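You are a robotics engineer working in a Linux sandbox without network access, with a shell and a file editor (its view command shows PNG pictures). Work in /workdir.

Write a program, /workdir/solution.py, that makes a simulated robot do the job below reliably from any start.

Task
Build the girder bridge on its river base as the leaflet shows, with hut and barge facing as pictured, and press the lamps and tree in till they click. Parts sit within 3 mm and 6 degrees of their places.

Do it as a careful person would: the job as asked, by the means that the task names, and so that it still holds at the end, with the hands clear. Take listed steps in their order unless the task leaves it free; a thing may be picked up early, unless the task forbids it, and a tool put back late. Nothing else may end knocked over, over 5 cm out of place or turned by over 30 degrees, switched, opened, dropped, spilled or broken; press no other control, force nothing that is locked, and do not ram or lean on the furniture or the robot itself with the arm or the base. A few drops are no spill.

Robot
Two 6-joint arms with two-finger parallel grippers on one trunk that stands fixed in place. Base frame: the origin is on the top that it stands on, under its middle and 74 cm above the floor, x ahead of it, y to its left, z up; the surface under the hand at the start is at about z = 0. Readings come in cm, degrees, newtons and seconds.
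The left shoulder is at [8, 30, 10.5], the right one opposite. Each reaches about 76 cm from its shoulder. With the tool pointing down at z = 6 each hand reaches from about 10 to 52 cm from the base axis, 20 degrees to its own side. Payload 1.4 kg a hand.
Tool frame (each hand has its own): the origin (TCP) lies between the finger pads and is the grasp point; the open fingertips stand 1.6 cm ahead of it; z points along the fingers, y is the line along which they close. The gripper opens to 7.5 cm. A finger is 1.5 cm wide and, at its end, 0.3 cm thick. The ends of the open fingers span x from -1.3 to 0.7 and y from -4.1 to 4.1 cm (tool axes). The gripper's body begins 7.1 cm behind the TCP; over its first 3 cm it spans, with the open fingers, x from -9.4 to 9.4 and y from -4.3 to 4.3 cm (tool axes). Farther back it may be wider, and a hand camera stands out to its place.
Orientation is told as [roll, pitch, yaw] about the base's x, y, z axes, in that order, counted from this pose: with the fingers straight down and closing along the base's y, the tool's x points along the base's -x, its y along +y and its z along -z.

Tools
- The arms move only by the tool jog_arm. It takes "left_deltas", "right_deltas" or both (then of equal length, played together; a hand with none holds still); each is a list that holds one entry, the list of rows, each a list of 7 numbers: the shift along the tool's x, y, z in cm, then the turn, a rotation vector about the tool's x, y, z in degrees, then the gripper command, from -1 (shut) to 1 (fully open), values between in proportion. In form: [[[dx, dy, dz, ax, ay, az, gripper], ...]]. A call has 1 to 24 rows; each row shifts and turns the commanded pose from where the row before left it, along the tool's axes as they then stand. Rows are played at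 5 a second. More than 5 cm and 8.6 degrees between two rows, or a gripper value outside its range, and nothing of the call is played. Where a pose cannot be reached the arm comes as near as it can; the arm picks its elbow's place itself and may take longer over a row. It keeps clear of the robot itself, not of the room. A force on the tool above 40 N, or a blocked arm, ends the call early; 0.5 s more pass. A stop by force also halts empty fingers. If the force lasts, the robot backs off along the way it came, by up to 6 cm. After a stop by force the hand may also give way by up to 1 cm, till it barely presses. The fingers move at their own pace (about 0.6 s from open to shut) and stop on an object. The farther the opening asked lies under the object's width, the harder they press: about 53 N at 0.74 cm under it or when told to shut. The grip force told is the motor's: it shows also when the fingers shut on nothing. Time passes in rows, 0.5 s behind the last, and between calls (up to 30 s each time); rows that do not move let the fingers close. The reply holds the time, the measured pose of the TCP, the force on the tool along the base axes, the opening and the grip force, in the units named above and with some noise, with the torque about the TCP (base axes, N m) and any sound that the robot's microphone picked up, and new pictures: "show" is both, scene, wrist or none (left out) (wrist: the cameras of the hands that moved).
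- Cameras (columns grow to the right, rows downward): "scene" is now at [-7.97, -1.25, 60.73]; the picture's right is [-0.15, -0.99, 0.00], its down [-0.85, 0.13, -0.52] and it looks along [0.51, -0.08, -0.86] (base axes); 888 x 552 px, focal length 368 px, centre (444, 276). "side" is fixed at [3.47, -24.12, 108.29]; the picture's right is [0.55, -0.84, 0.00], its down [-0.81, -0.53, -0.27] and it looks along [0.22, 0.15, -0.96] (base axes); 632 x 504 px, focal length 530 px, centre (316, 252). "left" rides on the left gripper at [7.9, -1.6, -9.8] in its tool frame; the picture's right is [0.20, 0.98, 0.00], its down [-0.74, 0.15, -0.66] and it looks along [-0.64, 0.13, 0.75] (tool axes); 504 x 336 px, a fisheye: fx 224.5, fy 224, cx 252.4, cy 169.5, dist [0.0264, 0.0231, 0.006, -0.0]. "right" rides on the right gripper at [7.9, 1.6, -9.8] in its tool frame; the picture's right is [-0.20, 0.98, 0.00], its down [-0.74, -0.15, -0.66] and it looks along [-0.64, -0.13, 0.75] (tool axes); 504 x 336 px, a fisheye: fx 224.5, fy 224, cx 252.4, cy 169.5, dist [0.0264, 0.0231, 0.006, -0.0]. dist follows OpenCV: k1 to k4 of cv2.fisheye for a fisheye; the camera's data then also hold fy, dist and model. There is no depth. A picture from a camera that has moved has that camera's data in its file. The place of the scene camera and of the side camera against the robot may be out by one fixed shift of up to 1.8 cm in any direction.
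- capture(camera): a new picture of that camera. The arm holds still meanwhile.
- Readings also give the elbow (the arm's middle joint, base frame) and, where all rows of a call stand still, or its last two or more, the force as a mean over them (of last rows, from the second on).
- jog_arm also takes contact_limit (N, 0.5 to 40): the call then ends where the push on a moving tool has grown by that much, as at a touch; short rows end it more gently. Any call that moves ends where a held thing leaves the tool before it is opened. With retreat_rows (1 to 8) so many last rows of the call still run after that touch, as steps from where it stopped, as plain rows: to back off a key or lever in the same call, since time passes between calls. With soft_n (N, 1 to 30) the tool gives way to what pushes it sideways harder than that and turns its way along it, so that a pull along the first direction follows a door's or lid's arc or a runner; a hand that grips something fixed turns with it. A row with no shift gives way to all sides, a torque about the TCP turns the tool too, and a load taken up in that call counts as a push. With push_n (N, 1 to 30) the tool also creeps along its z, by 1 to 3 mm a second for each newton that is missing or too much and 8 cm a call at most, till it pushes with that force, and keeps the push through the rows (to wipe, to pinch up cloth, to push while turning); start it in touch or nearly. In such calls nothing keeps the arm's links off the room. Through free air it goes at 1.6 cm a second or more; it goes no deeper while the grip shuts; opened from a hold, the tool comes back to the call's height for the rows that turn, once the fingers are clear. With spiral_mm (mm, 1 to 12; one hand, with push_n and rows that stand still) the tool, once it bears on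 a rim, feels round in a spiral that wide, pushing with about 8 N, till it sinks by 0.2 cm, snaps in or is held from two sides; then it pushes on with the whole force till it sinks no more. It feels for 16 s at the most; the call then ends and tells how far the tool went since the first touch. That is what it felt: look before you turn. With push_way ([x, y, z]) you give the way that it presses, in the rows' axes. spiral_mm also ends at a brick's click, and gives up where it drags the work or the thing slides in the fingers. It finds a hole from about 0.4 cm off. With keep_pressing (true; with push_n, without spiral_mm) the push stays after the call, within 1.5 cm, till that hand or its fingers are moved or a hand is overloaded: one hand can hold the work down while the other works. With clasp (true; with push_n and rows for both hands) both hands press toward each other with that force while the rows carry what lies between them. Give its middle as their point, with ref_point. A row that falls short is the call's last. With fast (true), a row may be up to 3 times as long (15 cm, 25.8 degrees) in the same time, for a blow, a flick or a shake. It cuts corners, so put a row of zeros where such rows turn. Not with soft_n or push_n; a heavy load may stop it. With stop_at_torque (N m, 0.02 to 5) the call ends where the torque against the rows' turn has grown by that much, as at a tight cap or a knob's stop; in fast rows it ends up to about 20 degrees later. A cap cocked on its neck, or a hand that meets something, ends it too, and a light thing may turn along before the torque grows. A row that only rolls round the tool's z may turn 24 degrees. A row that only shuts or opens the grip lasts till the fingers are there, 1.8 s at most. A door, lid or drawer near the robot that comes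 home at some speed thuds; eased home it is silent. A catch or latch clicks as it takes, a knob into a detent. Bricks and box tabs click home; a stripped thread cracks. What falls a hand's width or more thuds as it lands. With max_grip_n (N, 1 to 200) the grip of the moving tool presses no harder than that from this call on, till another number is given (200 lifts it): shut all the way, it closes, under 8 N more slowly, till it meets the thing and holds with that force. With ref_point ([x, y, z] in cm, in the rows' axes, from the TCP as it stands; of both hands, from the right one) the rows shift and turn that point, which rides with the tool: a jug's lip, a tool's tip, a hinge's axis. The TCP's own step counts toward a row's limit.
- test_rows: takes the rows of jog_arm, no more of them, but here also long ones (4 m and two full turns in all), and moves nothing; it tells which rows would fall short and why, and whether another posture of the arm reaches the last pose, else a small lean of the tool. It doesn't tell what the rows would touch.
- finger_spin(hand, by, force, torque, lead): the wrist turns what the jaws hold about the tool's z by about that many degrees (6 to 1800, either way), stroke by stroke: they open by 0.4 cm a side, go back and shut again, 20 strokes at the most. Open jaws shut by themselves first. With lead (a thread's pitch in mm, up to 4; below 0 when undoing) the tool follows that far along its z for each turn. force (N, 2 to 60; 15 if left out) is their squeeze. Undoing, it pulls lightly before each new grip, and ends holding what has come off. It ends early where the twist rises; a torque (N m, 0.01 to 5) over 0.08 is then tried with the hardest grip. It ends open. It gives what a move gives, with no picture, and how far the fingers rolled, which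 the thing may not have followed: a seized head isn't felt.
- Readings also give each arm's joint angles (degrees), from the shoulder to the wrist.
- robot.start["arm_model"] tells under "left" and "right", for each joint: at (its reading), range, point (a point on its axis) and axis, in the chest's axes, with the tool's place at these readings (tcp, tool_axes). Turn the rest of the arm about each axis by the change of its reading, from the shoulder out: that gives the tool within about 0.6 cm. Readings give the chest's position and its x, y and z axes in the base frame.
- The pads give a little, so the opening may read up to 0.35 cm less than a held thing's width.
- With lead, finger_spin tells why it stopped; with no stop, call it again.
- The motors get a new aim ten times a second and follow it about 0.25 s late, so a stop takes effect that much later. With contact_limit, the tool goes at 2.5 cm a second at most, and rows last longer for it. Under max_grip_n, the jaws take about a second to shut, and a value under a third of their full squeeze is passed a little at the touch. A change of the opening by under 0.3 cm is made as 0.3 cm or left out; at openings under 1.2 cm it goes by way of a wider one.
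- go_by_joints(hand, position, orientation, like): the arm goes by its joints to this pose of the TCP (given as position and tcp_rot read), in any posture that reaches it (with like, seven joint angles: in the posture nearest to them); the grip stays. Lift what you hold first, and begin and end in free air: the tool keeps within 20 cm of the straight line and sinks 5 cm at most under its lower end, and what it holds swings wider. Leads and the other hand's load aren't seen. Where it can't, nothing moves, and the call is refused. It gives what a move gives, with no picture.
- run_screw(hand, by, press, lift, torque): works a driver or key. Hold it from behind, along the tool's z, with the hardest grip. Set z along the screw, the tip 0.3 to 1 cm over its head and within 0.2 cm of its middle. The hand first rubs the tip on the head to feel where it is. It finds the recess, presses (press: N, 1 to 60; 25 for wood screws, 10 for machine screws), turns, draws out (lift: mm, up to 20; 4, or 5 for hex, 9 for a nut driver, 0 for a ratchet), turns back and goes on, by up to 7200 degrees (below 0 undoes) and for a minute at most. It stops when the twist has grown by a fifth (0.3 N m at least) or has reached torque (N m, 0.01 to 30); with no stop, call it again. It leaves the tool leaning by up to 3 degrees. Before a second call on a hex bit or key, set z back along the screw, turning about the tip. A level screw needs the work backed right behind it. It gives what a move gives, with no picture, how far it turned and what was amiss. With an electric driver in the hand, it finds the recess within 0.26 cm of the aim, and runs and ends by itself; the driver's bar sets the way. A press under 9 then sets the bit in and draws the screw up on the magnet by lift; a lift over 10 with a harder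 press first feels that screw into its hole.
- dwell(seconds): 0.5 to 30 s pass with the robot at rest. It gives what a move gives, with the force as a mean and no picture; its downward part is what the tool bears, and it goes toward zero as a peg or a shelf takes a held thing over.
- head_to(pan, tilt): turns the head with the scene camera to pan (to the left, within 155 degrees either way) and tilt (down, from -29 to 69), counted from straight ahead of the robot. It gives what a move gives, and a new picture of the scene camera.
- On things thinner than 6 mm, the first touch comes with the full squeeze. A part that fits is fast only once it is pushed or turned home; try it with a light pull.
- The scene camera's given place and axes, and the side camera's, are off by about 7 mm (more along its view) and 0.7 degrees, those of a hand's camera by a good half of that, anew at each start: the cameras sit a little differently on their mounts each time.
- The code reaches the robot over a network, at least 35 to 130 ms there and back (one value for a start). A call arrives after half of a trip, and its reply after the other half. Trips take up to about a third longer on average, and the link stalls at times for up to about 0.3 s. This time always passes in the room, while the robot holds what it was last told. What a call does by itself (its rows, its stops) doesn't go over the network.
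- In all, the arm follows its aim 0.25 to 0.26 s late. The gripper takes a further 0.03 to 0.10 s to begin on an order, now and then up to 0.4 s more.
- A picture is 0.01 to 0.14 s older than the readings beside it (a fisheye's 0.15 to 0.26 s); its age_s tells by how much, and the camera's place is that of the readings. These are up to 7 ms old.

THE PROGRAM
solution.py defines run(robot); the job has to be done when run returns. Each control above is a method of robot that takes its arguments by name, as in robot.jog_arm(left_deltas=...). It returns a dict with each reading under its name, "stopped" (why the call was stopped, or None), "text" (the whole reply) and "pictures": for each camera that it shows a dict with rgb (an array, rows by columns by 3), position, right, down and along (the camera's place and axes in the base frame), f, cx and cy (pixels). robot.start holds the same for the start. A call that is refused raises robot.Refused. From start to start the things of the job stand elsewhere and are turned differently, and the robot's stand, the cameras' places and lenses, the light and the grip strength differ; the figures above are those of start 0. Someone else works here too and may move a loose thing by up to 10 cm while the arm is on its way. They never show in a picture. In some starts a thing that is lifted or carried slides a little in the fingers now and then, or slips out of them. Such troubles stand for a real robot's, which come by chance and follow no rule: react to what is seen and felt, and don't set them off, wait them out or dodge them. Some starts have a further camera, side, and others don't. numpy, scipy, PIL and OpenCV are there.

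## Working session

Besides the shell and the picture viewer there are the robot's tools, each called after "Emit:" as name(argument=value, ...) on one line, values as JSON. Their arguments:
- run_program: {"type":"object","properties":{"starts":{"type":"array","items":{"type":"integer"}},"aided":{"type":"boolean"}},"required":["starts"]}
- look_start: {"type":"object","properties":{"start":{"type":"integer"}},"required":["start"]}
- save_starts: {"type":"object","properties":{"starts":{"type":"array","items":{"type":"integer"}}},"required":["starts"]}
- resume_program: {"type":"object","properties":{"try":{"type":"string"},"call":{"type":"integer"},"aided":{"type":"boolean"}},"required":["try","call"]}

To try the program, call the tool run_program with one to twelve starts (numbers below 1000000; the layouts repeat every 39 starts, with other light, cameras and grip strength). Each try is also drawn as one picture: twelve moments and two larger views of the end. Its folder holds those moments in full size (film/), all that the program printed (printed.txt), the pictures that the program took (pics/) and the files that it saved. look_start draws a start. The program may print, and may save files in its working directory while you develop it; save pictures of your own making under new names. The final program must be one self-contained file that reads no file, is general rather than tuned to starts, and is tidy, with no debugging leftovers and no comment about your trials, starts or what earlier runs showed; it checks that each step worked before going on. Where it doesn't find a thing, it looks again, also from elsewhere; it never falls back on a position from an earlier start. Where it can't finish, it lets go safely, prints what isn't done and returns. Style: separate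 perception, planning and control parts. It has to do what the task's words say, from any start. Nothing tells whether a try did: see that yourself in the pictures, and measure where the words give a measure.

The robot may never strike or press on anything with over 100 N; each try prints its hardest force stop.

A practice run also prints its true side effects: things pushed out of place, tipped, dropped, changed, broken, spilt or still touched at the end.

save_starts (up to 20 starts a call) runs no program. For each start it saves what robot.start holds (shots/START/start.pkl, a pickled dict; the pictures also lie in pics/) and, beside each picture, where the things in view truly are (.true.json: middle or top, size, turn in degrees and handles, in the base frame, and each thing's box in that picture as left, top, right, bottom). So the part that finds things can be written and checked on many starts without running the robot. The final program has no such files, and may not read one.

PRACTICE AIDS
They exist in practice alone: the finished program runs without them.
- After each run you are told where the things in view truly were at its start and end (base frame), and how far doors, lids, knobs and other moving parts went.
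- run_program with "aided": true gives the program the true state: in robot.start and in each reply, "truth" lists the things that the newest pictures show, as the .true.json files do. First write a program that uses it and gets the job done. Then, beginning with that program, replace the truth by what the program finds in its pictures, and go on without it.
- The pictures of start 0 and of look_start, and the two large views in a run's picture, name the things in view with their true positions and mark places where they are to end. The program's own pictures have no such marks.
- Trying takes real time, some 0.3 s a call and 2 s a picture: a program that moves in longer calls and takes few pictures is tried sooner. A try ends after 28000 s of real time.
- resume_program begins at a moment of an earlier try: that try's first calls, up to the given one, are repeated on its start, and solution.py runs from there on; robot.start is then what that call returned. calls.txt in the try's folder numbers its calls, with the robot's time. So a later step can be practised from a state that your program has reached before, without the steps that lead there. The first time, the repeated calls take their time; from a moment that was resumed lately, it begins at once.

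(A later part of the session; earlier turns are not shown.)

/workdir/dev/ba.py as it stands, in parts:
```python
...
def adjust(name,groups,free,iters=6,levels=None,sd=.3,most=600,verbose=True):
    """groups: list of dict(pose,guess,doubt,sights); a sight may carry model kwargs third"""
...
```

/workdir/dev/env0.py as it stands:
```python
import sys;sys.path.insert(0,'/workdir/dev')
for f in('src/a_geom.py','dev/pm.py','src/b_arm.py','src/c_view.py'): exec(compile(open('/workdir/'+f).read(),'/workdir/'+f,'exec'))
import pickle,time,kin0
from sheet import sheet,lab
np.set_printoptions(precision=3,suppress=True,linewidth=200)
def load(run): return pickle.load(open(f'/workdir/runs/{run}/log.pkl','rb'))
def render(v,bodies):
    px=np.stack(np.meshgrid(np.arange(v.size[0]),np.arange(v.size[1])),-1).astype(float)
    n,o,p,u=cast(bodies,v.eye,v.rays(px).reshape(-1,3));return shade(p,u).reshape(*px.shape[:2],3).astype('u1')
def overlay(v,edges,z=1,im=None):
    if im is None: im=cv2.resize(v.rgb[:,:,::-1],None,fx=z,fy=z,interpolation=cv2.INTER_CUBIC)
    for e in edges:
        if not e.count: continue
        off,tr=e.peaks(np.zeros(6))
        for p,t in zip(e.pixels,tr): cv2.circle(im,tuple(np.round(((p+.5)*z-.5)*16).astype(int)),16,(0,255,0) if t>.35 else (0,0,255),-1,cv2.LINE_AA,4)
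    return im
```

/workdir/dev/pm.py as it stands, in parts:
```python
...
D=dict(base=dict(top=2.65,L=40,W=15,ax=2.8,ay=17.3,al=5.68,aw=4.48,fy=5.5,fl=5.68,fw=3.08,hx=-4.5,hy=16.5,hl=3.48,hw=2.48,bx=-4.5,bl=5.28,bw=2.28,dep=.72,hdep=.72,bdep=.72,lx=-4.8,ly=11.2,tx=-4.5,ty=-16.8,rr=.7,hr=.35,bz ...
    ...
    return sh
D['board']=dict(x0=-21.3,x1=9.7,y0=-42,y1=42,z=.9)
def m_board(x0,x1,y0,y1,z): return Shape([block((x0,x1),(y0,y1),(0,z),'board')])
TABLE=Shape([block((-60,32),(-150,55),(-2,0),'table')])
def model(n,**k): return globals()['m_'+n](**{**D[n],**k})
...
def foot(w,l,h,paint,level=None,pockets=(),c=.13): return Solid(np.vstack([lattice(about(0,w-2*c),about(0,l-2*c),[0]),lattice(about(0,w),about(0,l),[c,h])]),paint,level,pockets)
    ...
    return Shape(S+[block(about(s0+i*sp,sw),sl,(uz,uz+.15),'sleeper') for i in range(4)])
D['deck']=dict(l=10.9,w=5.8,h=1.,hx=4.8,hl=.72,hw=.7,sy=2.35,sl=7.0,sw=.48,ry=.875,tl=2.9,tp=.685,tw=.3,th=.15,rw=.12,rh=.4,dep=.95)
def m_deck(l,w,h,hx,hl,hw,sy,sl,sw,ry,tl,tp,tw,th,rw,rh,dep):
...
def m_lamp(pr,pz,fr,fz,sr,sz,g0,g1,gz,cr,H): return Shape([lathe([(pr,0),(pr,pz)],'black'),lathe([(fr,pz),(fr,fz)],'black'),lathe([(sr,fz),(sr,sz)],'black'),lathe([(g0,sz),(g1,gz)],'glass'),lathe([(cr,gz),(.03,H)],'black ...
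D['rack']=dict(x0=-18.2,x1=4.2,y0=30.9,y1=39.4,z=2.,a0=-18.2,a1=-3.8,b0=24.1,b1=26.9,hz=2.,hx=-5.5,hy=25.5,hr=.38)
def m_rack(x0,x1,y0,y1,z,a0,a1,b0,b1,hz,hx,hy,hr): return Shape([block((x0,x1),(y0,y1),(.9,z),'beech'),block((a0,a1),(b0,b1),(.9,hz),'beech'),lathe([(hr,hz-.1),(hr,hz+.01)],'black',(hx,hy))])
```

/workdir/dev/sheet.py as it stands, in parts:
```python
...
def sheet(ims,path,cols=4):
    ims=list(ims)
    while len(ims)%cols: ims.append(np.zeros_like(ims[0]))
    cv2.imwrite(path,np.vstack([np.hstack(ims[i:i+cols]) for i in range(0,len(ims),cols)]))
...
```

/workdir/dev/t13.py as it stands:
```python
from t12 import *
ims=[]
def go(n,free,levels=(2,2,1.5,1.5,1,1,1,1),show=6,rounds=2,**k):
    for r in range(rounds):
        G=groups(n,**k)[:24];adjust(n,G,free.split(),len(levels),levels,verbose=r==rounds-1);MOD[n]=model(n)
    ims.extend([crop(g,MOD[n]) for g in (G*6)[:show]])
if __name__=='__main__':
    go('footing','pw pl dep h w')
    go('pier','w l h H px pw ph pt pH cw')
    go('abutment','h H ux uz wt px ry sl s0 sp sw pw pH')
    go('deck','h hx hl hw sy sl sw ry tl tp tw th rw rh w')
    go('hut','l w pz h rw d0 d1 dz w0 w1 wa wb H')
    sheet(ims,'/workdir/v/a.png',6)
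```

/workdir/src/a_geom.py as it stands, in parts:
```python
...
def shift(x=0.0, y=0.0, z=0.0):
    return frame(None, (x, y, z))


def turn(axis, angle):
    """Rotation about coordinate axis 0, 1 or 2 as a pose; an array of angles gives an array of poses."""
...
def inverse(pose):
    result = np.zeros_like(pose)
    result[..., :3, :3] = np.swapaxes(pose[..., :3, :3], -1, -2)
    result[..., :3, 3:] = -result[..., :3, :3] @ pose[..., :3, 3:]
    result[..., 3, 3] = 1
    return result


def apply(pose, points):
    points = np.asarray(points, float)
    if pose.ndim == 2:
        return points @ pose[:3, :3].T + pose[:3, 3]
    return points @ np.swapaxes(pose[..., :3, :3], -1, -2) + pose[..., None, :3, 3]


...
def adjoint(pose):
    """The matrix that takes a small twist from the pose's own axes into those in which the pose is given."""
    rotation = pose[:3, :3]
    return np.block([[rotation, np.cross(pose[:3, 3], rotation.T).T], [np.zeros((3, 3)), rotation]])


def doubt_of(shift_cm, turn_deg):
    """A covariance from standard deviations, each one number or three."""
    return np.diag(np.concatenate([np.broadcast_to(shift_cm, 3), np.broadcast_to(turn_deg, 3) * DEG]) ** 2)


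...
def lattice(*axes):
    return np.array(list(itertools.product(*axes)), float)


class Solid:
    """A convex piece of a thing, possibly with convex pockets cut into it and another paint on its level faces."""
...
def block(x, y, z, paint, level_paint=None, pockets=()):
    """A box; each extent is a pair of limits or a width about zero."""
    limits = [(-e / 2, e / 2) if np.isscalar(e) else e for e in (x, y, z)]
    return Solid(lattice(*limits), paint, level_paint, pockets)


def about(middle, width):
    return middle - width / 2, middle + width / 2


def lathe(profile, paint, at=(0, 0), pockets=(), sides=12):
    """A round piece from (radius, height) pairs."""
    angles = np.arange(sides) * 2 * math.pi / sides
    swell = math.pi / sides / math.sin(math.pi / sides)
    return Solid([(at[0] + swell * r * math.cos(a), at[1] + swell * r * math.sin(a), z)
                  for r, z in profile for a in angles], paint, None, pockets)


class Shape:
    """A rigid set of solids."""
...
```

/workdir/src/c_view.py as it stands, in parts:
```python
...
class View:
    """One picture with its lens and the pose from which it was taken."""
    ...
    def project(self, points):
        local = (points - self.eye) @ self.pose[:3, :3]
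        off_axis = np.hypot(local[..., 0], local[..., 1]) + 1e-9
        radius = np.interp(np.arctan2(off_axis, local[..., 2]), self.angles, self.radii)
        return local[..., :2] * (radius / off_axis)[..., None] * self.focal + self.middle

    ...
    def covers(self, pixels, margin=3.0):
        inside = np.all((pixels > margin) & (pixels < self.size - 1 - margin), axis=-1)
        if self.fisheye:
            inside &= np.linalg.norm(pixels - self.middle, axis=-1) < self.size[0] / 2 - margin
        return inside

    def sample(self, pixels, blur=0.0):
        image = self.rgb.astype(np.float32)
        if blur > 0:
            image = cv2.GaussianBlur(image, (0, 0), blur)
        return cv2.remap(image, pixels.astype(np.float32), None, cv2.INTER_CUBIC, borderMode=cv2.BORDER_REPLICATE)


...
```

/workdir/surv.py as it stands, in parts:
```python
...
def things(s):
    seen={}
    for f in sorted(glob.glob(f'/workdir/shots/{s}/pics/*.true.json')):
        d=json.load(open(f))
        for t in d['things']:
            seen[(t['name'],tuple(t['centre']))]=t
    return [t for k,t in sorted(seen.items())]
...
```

View /workdir/v/a.png

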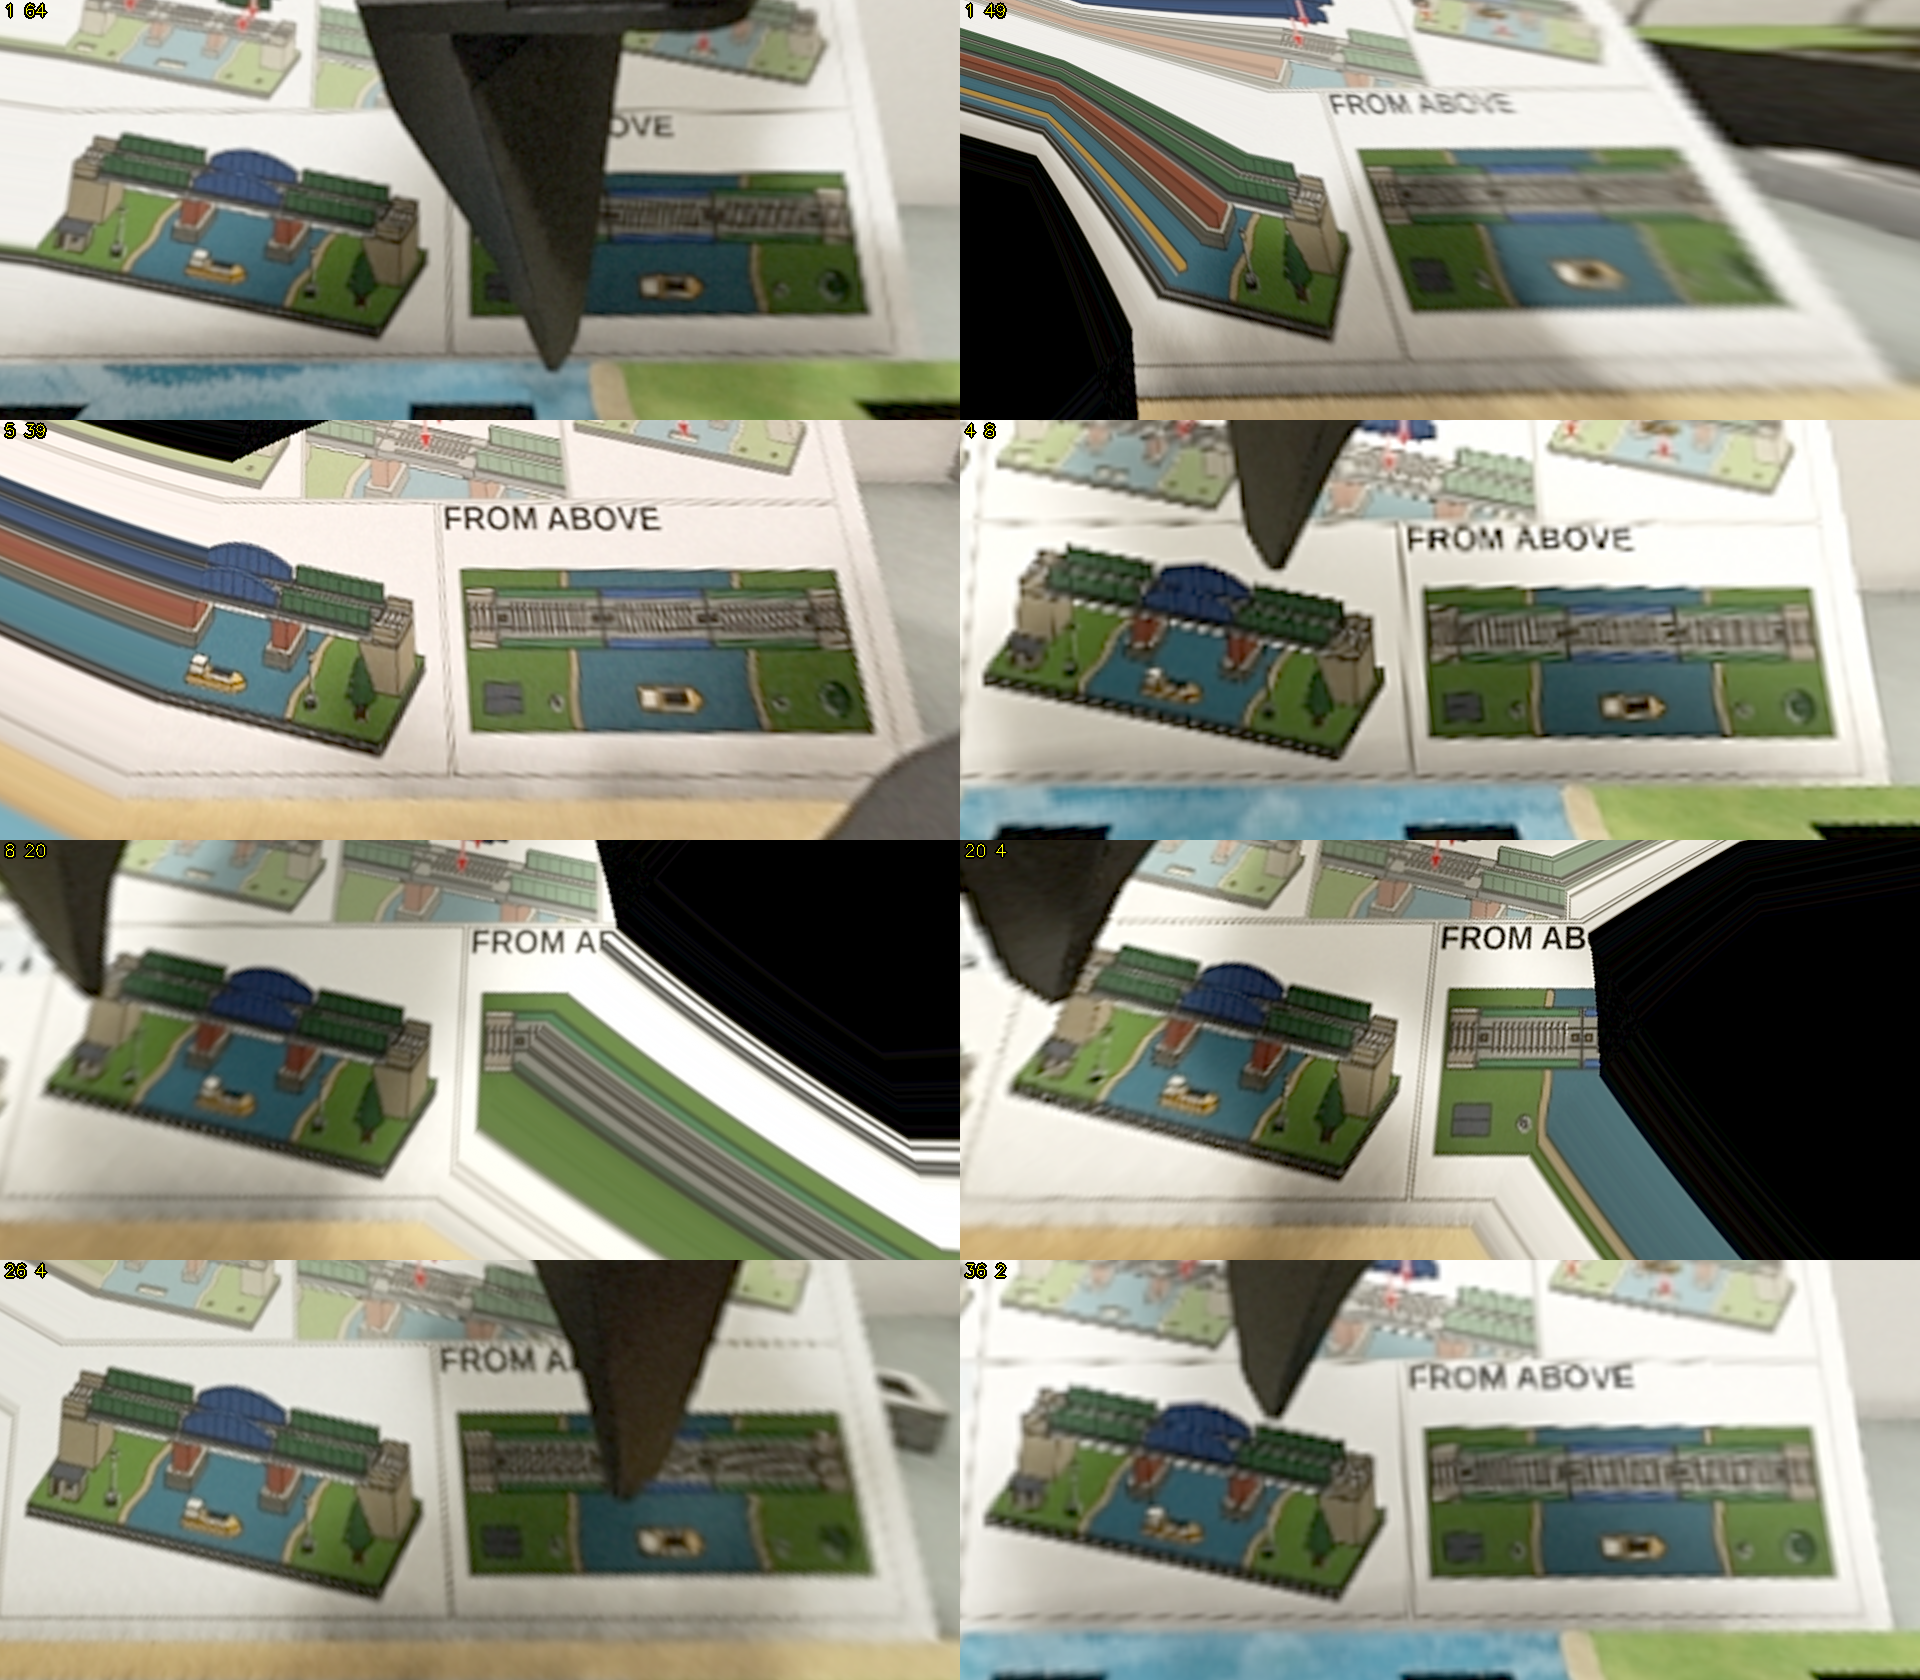

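```bash
cd /workdir/dev && python - <<'E'
s=open('pm.py').read()
s=s.replace("c=.13","c=.15").replace("z0=1.,","z0=.8,").replace("sl=7.0,sw=.48","sl=7.1,sw=.5").replace("tp=.685,tw=.3,th=.15,rw=.12,rh=.4,","tp=.682,tw=.3,th=.18,rw=.12,rh=.43,").replace("hl=.72,hw=.7","hl=.76,hw=.7").replace("tl=6.9","tl=7.")
s=s.replace("D['board']=dict(x0=-21.3,x1=9.7,y0=-42,y1=42,z=.9)","D['board']=dict(x0=-21,x1=10,y0=-42,y1=42,z=.93)")
s=s.replace("x0=-18.2,x1=4.2,y0=30.9,y1=39.4,z=2.,a0=-18.2,a1=-3.8,b0=24.1,b1=26.9,hz=2.,hx=-5.5,hy=25.5,hr=.38","x0=-18.05,x1=4.05,y0=31,y1=39.4,z=1.73,a0=-17.75,a1=-3.8,b0=24.1,b1=26.9,hz=1.73,hx=-5.5,hy=25.5,hr=.4")
open('pm.py','w').write(s)
E
cat ../surv.py | head -20; cat > t17.py <<'E'
from ba import *
sys.path.insert(0,'/workdir')
import os;os.chdir('/workdir')
from surv import things
KIT=Shape(model('base').solids+model('board').solids+model('rack').solids)
out={};ims=[]
X,Y=np.meshgrid(np.arange(40,-50,-.125),np.arange(62,-90,-.125),indexing='ij');P=np.stack([X,Y,0*X],-1)
for s in range(40):
    st=pickle.load(open(f'shots/{s}/start.pkl','rb'));T=things(s);g=np.array(min([t['centre'] for t in T if 'girder' in t['name']]));K=shift(g[0]+16.5,g[1]-35.2);out[s]=dict(K=K)
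    for c in('scene','side'):
        v=View(st['pictures'][c]);A=adjoint(inverse(K)@v.pose)
        f=max((Fit(KIT,K,A@doubt_of(1.2,.7)@A.T,[(v,[(TABLE,K)])],(5,3,1.7,1,1)) for _ in range(3)),key=lambda f:f.quality)
        v.pose=inverse(f.pose)@v.pose;out[s][c]=v.pose;out[s][c+'q']=f.quality
    ims.append(np.clip(v.sample(v.project(P)),0,255).astype('u1'));ims[-1][~v.covers(v.project(P))]=0
print([round(float(o['sceneq']),2) for o in out.values()]);print([tuple(o['K'][:2,3].round(0).astype(int).tolist()) for o in out.values()])
pickle.dump(out,open('dev/kits.pkl','wb'))
A=np.sort(np.array(ims),axis=0);n=(A==0).sum(0);M=np.take_along_axis(A,np.minimum((n+40)//2,39)[None],0)[0]
M=cv2.resize(M[:,:,::-1],None,fx=1.5,fy=1.5)
for x in range(-50,41,10):
    for y in range(-90,61,10): cv2.circle(M,(int((62-y)*12),int((40-x)*12)),3,(0,0,255) if x*y==0 else (0,255,255),-1)
cv2.imwrite('v/a.png',M)
E
python t17.py
```

```text
import json,glob,pickle
def things(s):
    seen={}
    for f in sorted(glob.glob(f'/workdir/shots/{s}/pics/*.true.json')):
        d=json.load(open(f))
        for t in d['things']:
            seen[(t['name'],tuple(t['centre']))]=t
    return [t for k,t in sorted(seen.items())]
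if __name__=='__main__':
  for s in range(40):
    T=things(s)
    d=pickle.load(open(f'/workdir/shots/{s}/start.pkl','rb'))
    g=[t for t in T if 'girder' in t['name']]
    g.sort(key=lambda t:t['centre'][0])
    print(s,len(T),'side' in d['pictures'],'rack',g[0]['centre'],g[0]['yaw'],''.join(t['name'][0] for t in g),d['head pan, tilt'],d['left_position'],d['right_position'],[(t['name'].split()[-1],t['tilt']) for t in T if t['tilt']>25])
[0.42, 0.42, 0.39, 0.39, 0.41, 0.4, 0.4, 0.42, 0.41, 0.4, 0.41, 0.45, 0.48, 0.44, 0.42, 0.48, 0.44, 0.37, 0.43, 0.37, 0.46, 0.44, 0.42, 0.46, 0.43, 0.43, 0.43, 0.47, 0.44, 0.49, 0.43, 0.45, 0.41, 0.45, 0.43, 0.45, 0.41, 0.45, 0.44, 0.44]
[(42, -5), (42, 5), (42, 35), (37, 30), (42, -10), (42, 25), (42, 0), (42, 5), (42, 15), (42, -10), (42, 5), (42, 5), (42, 5), (42, 15), (42, -15), (42, 5), (42, 25), (37, 30), (42, -15), (37, 40), (42, -5), (42, -10), (42, 25), (42, 25), (42, 0), (42, -5), (42, 25), (42, 25), (42, 25), (42, 25), (42, 25), (42, -10), (42, 0), (42, 25), (42, -5), (42, -15), (42, -15), (42, -5), (42, -5), (42, -5)]
```

View /workdir/v/a.png

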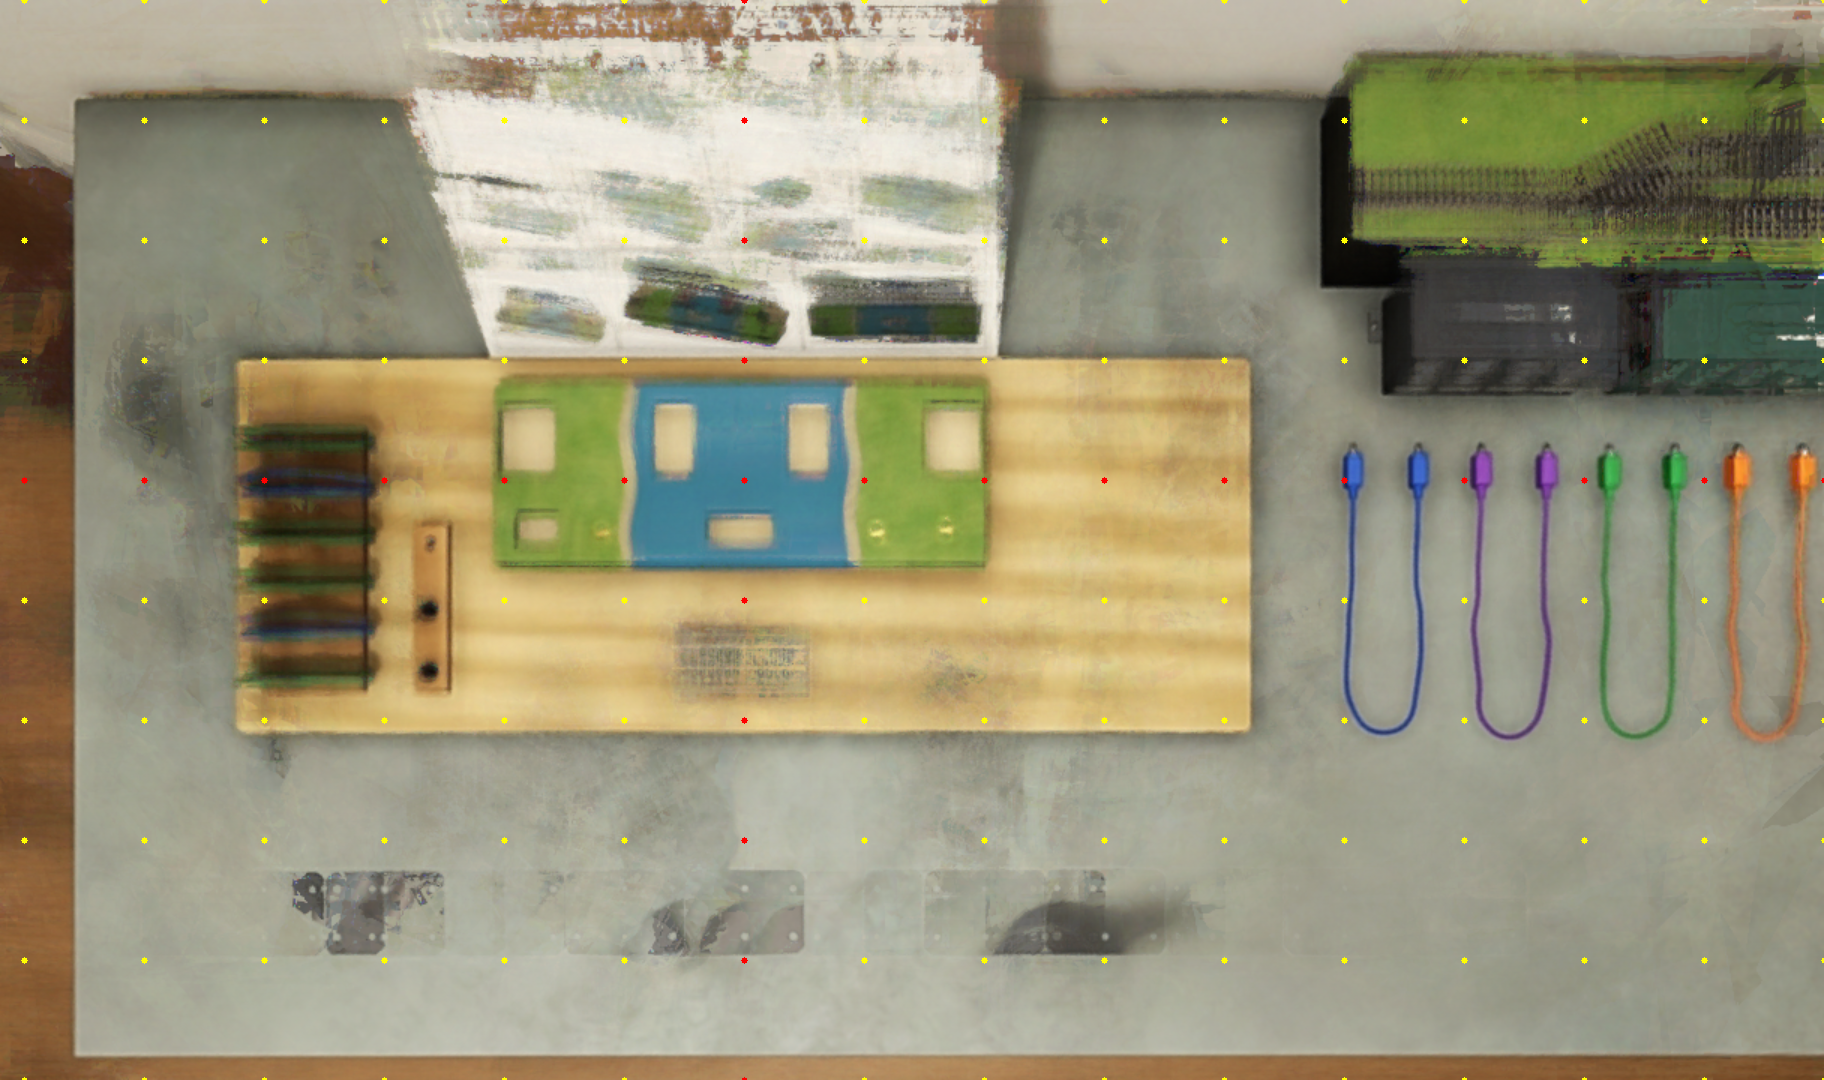

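```bash
cd /workdir/dev && cat >> pm.py <<'E'
D['room']=dict(lx=10.2,a=.27,lw=42.2,lh=30.,rx=16,rX=31,ry=-48.1,rz=6.,tx=7.2,tX=15,ty=-53.1,tY=-69,tz=7.)
def m_room(lx,a,lw,lh,rx,rX,ry,rz,tx,tX,ty,tY,tz):
    return Shape([Solid(apply(shift(lx)@turn(1,a),lattice((0,.3),about(0,lw),(0,lh))),'paper'),block((rx,rX),(-120,ry),(0,rz),'black','grass'),block((tx,tX),(tY,ty),(0,tz),'black')])
TABLE=Shape([block((-47.9,31.8),(-150,55.7),(-2,0),'table')])
E
cat > t18.py <<'E'
from t12 import *
KS=pickle.load(open('kits.pkl','rb'));G=[];ims=[]
X,Y=np.meshgrid(np.arange(33,-42,-.25),np.arange(58,-64,-.25),indexing='ij');P=np.stack([X,Y,0*X],-1)
for s in range(40):
    st=pickle.load(open(f'../shots/{s}/start.pkl','rb'))
    for c in('scene','side'):
        v=View(st['pictures'][c]);v.pose=KS[s][c];G.append(dict(pose=I,guess=I,doubt=doubt_of(.1,.1),sights=[(v,[(TABLE,I),(BO,I),(B,I)])]))
    if s>=19 and s<39: im=np.clip(v.sample(v.project(P)),0,255).astype('u1');im[~v.covers(v.project(P))]=0;ims.append(lab(im[:,:,::-1],str(s)))
adjust('room',G,list(D['room']),12,[8,8,6,5,4,3,2,2,1,1,1,1],sd=3)
sheet(ims,'/workdir/v/a.png',4)
E
python t18.py
```

```text
room q 0.364 lx=10.315(21), a=0.382(1), lw=41.941(14), lh=30.276(14), rx=16.111(19), rX=30.060(24), ry=-47.997(11), rz=7.915(13), tx=7.199(20), tX=15.998(21), ty=-53.065(12), tY=-68.970(23), tz=7.254(14)
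```

View /workdir/v/a.png

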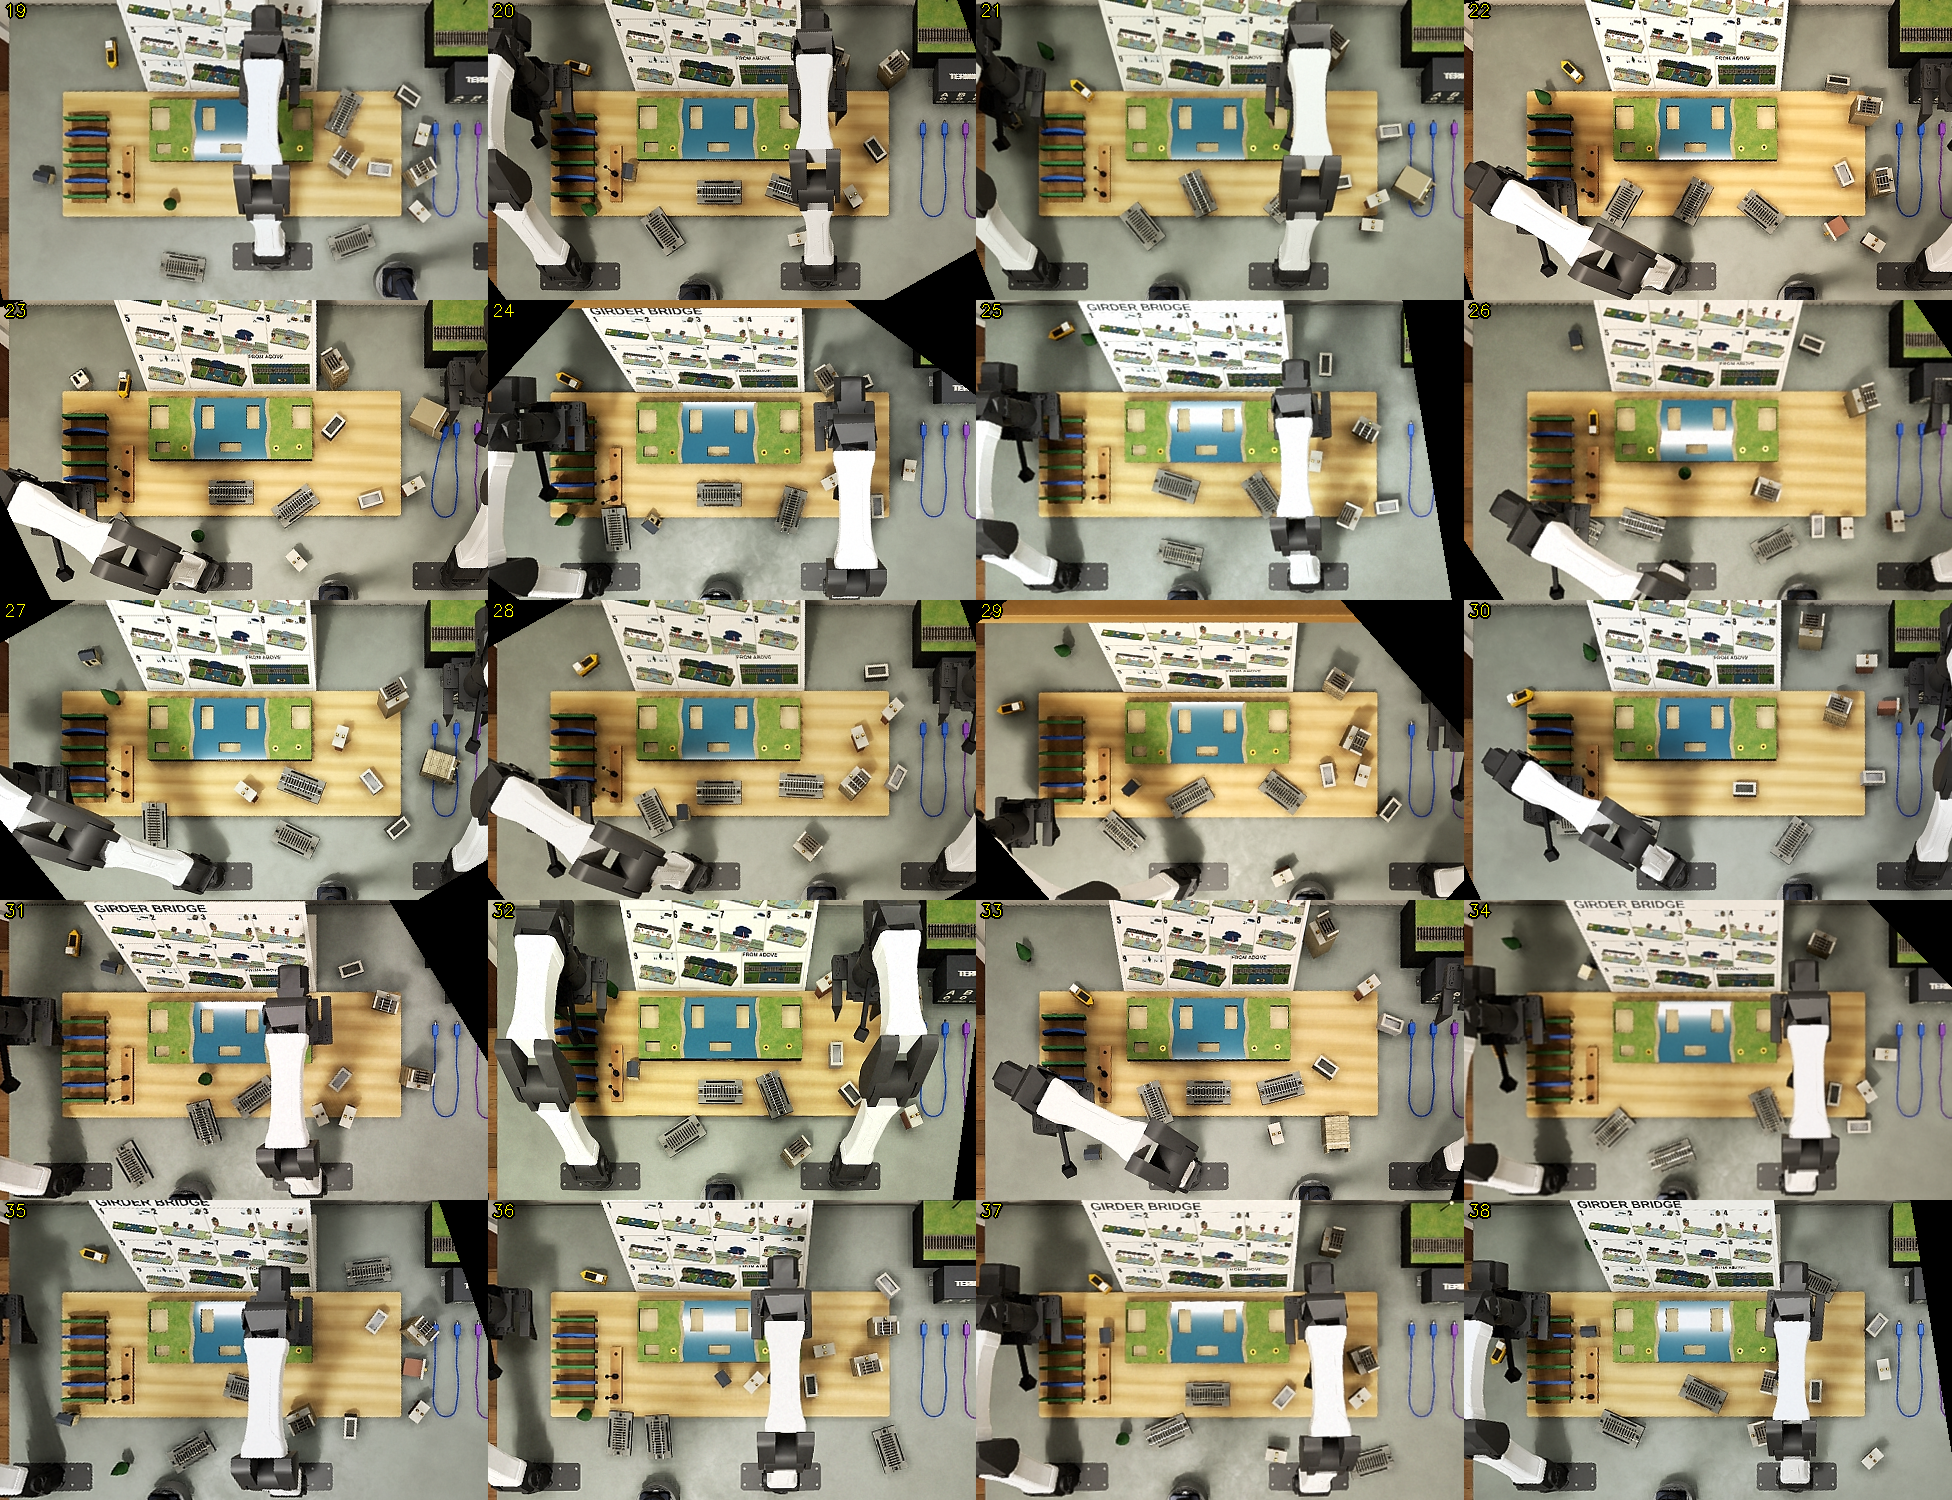

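```bash
cd /workdir/dev && cat >> pm.py <<'E'
D['tree']=dict(pr=.33,pz=.6,tr=.68,z0=3.0,dz=1.1,r0=1.6,dr=.25,hh=1.9,H=8.2)
def m_tree(pr,pz,tr,z0,dz,r0,dr,hh,H): return Shape([lathe([(pr,0),(pr,pz)],'bark'),lathe([(tr,pz),(tr,z0)],'bark')]+[lathe([(r0-i*dr,z0+i*dz),(.02,z0+i*dz+hh if i<3 else H)],'fir') for i in range(4)])
D['lamp']=dict(pr=.33,pz=.63,fr=.68,fz=2.05,sr=.12,sz=6.2,g0=.18,g1=.39,gz=7.,cr=.46,H=7.5)
D['barge']=dict(l=5.2,w=2.2,kz=.8,x0=-2.9,x1=2.4,x2=3.6,hw=2.2,hz=1.75,c0=-2.6,c1=-1.,cw=1.6,H=3.,k0=-.6,k1=2.1,kw=1.5,kh=1.95)
def m_barge(l,w,kz,x0,x1,x2,hw,hz,c0,c1,cw,H,k0,k1,kw,kh):
    return Shape([foot(l,w,kz,'black'),Solid(np.vstack([lattice((x0,x1),about(0,hw),(kz,hz)),lattice([x2],[0],(kz,hz))]),'yellow'),block((c0,c1),cw,(hz,H),'white'),block((k0,k1),kw,(hz,kh),'black')])
E
cat > t15.py <<'E'
from t13 import *
go('tree','pz tr z0 r0 dz dr hh H pr',d=26,sd=((.2,.2,.08),.6))
go('lamp','pz fr fz sr sz g0 g1 gz cr H',sd=((.2,.2,.08),.6),levels=(1.5,1,1,1))
E
python t15.py
```

```text
tree q 0.648 pz=0.789(49), tr=0.678(7), z0=3.237(41), r0=1.589(6), dz=1.067(6), dr=0.263(3), hh=2.240(65), H=8.401(37), pr=0.349(24)
lamp q 0.568 pz=0.647(38), fr=0.681(3), fz=1.869(35), sr=0.118(3), sz=5.961(287), g0=0.131(88), g1=0.403(12), gz=6.859(25), cr=0.462(3), H=7.328(28)
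```

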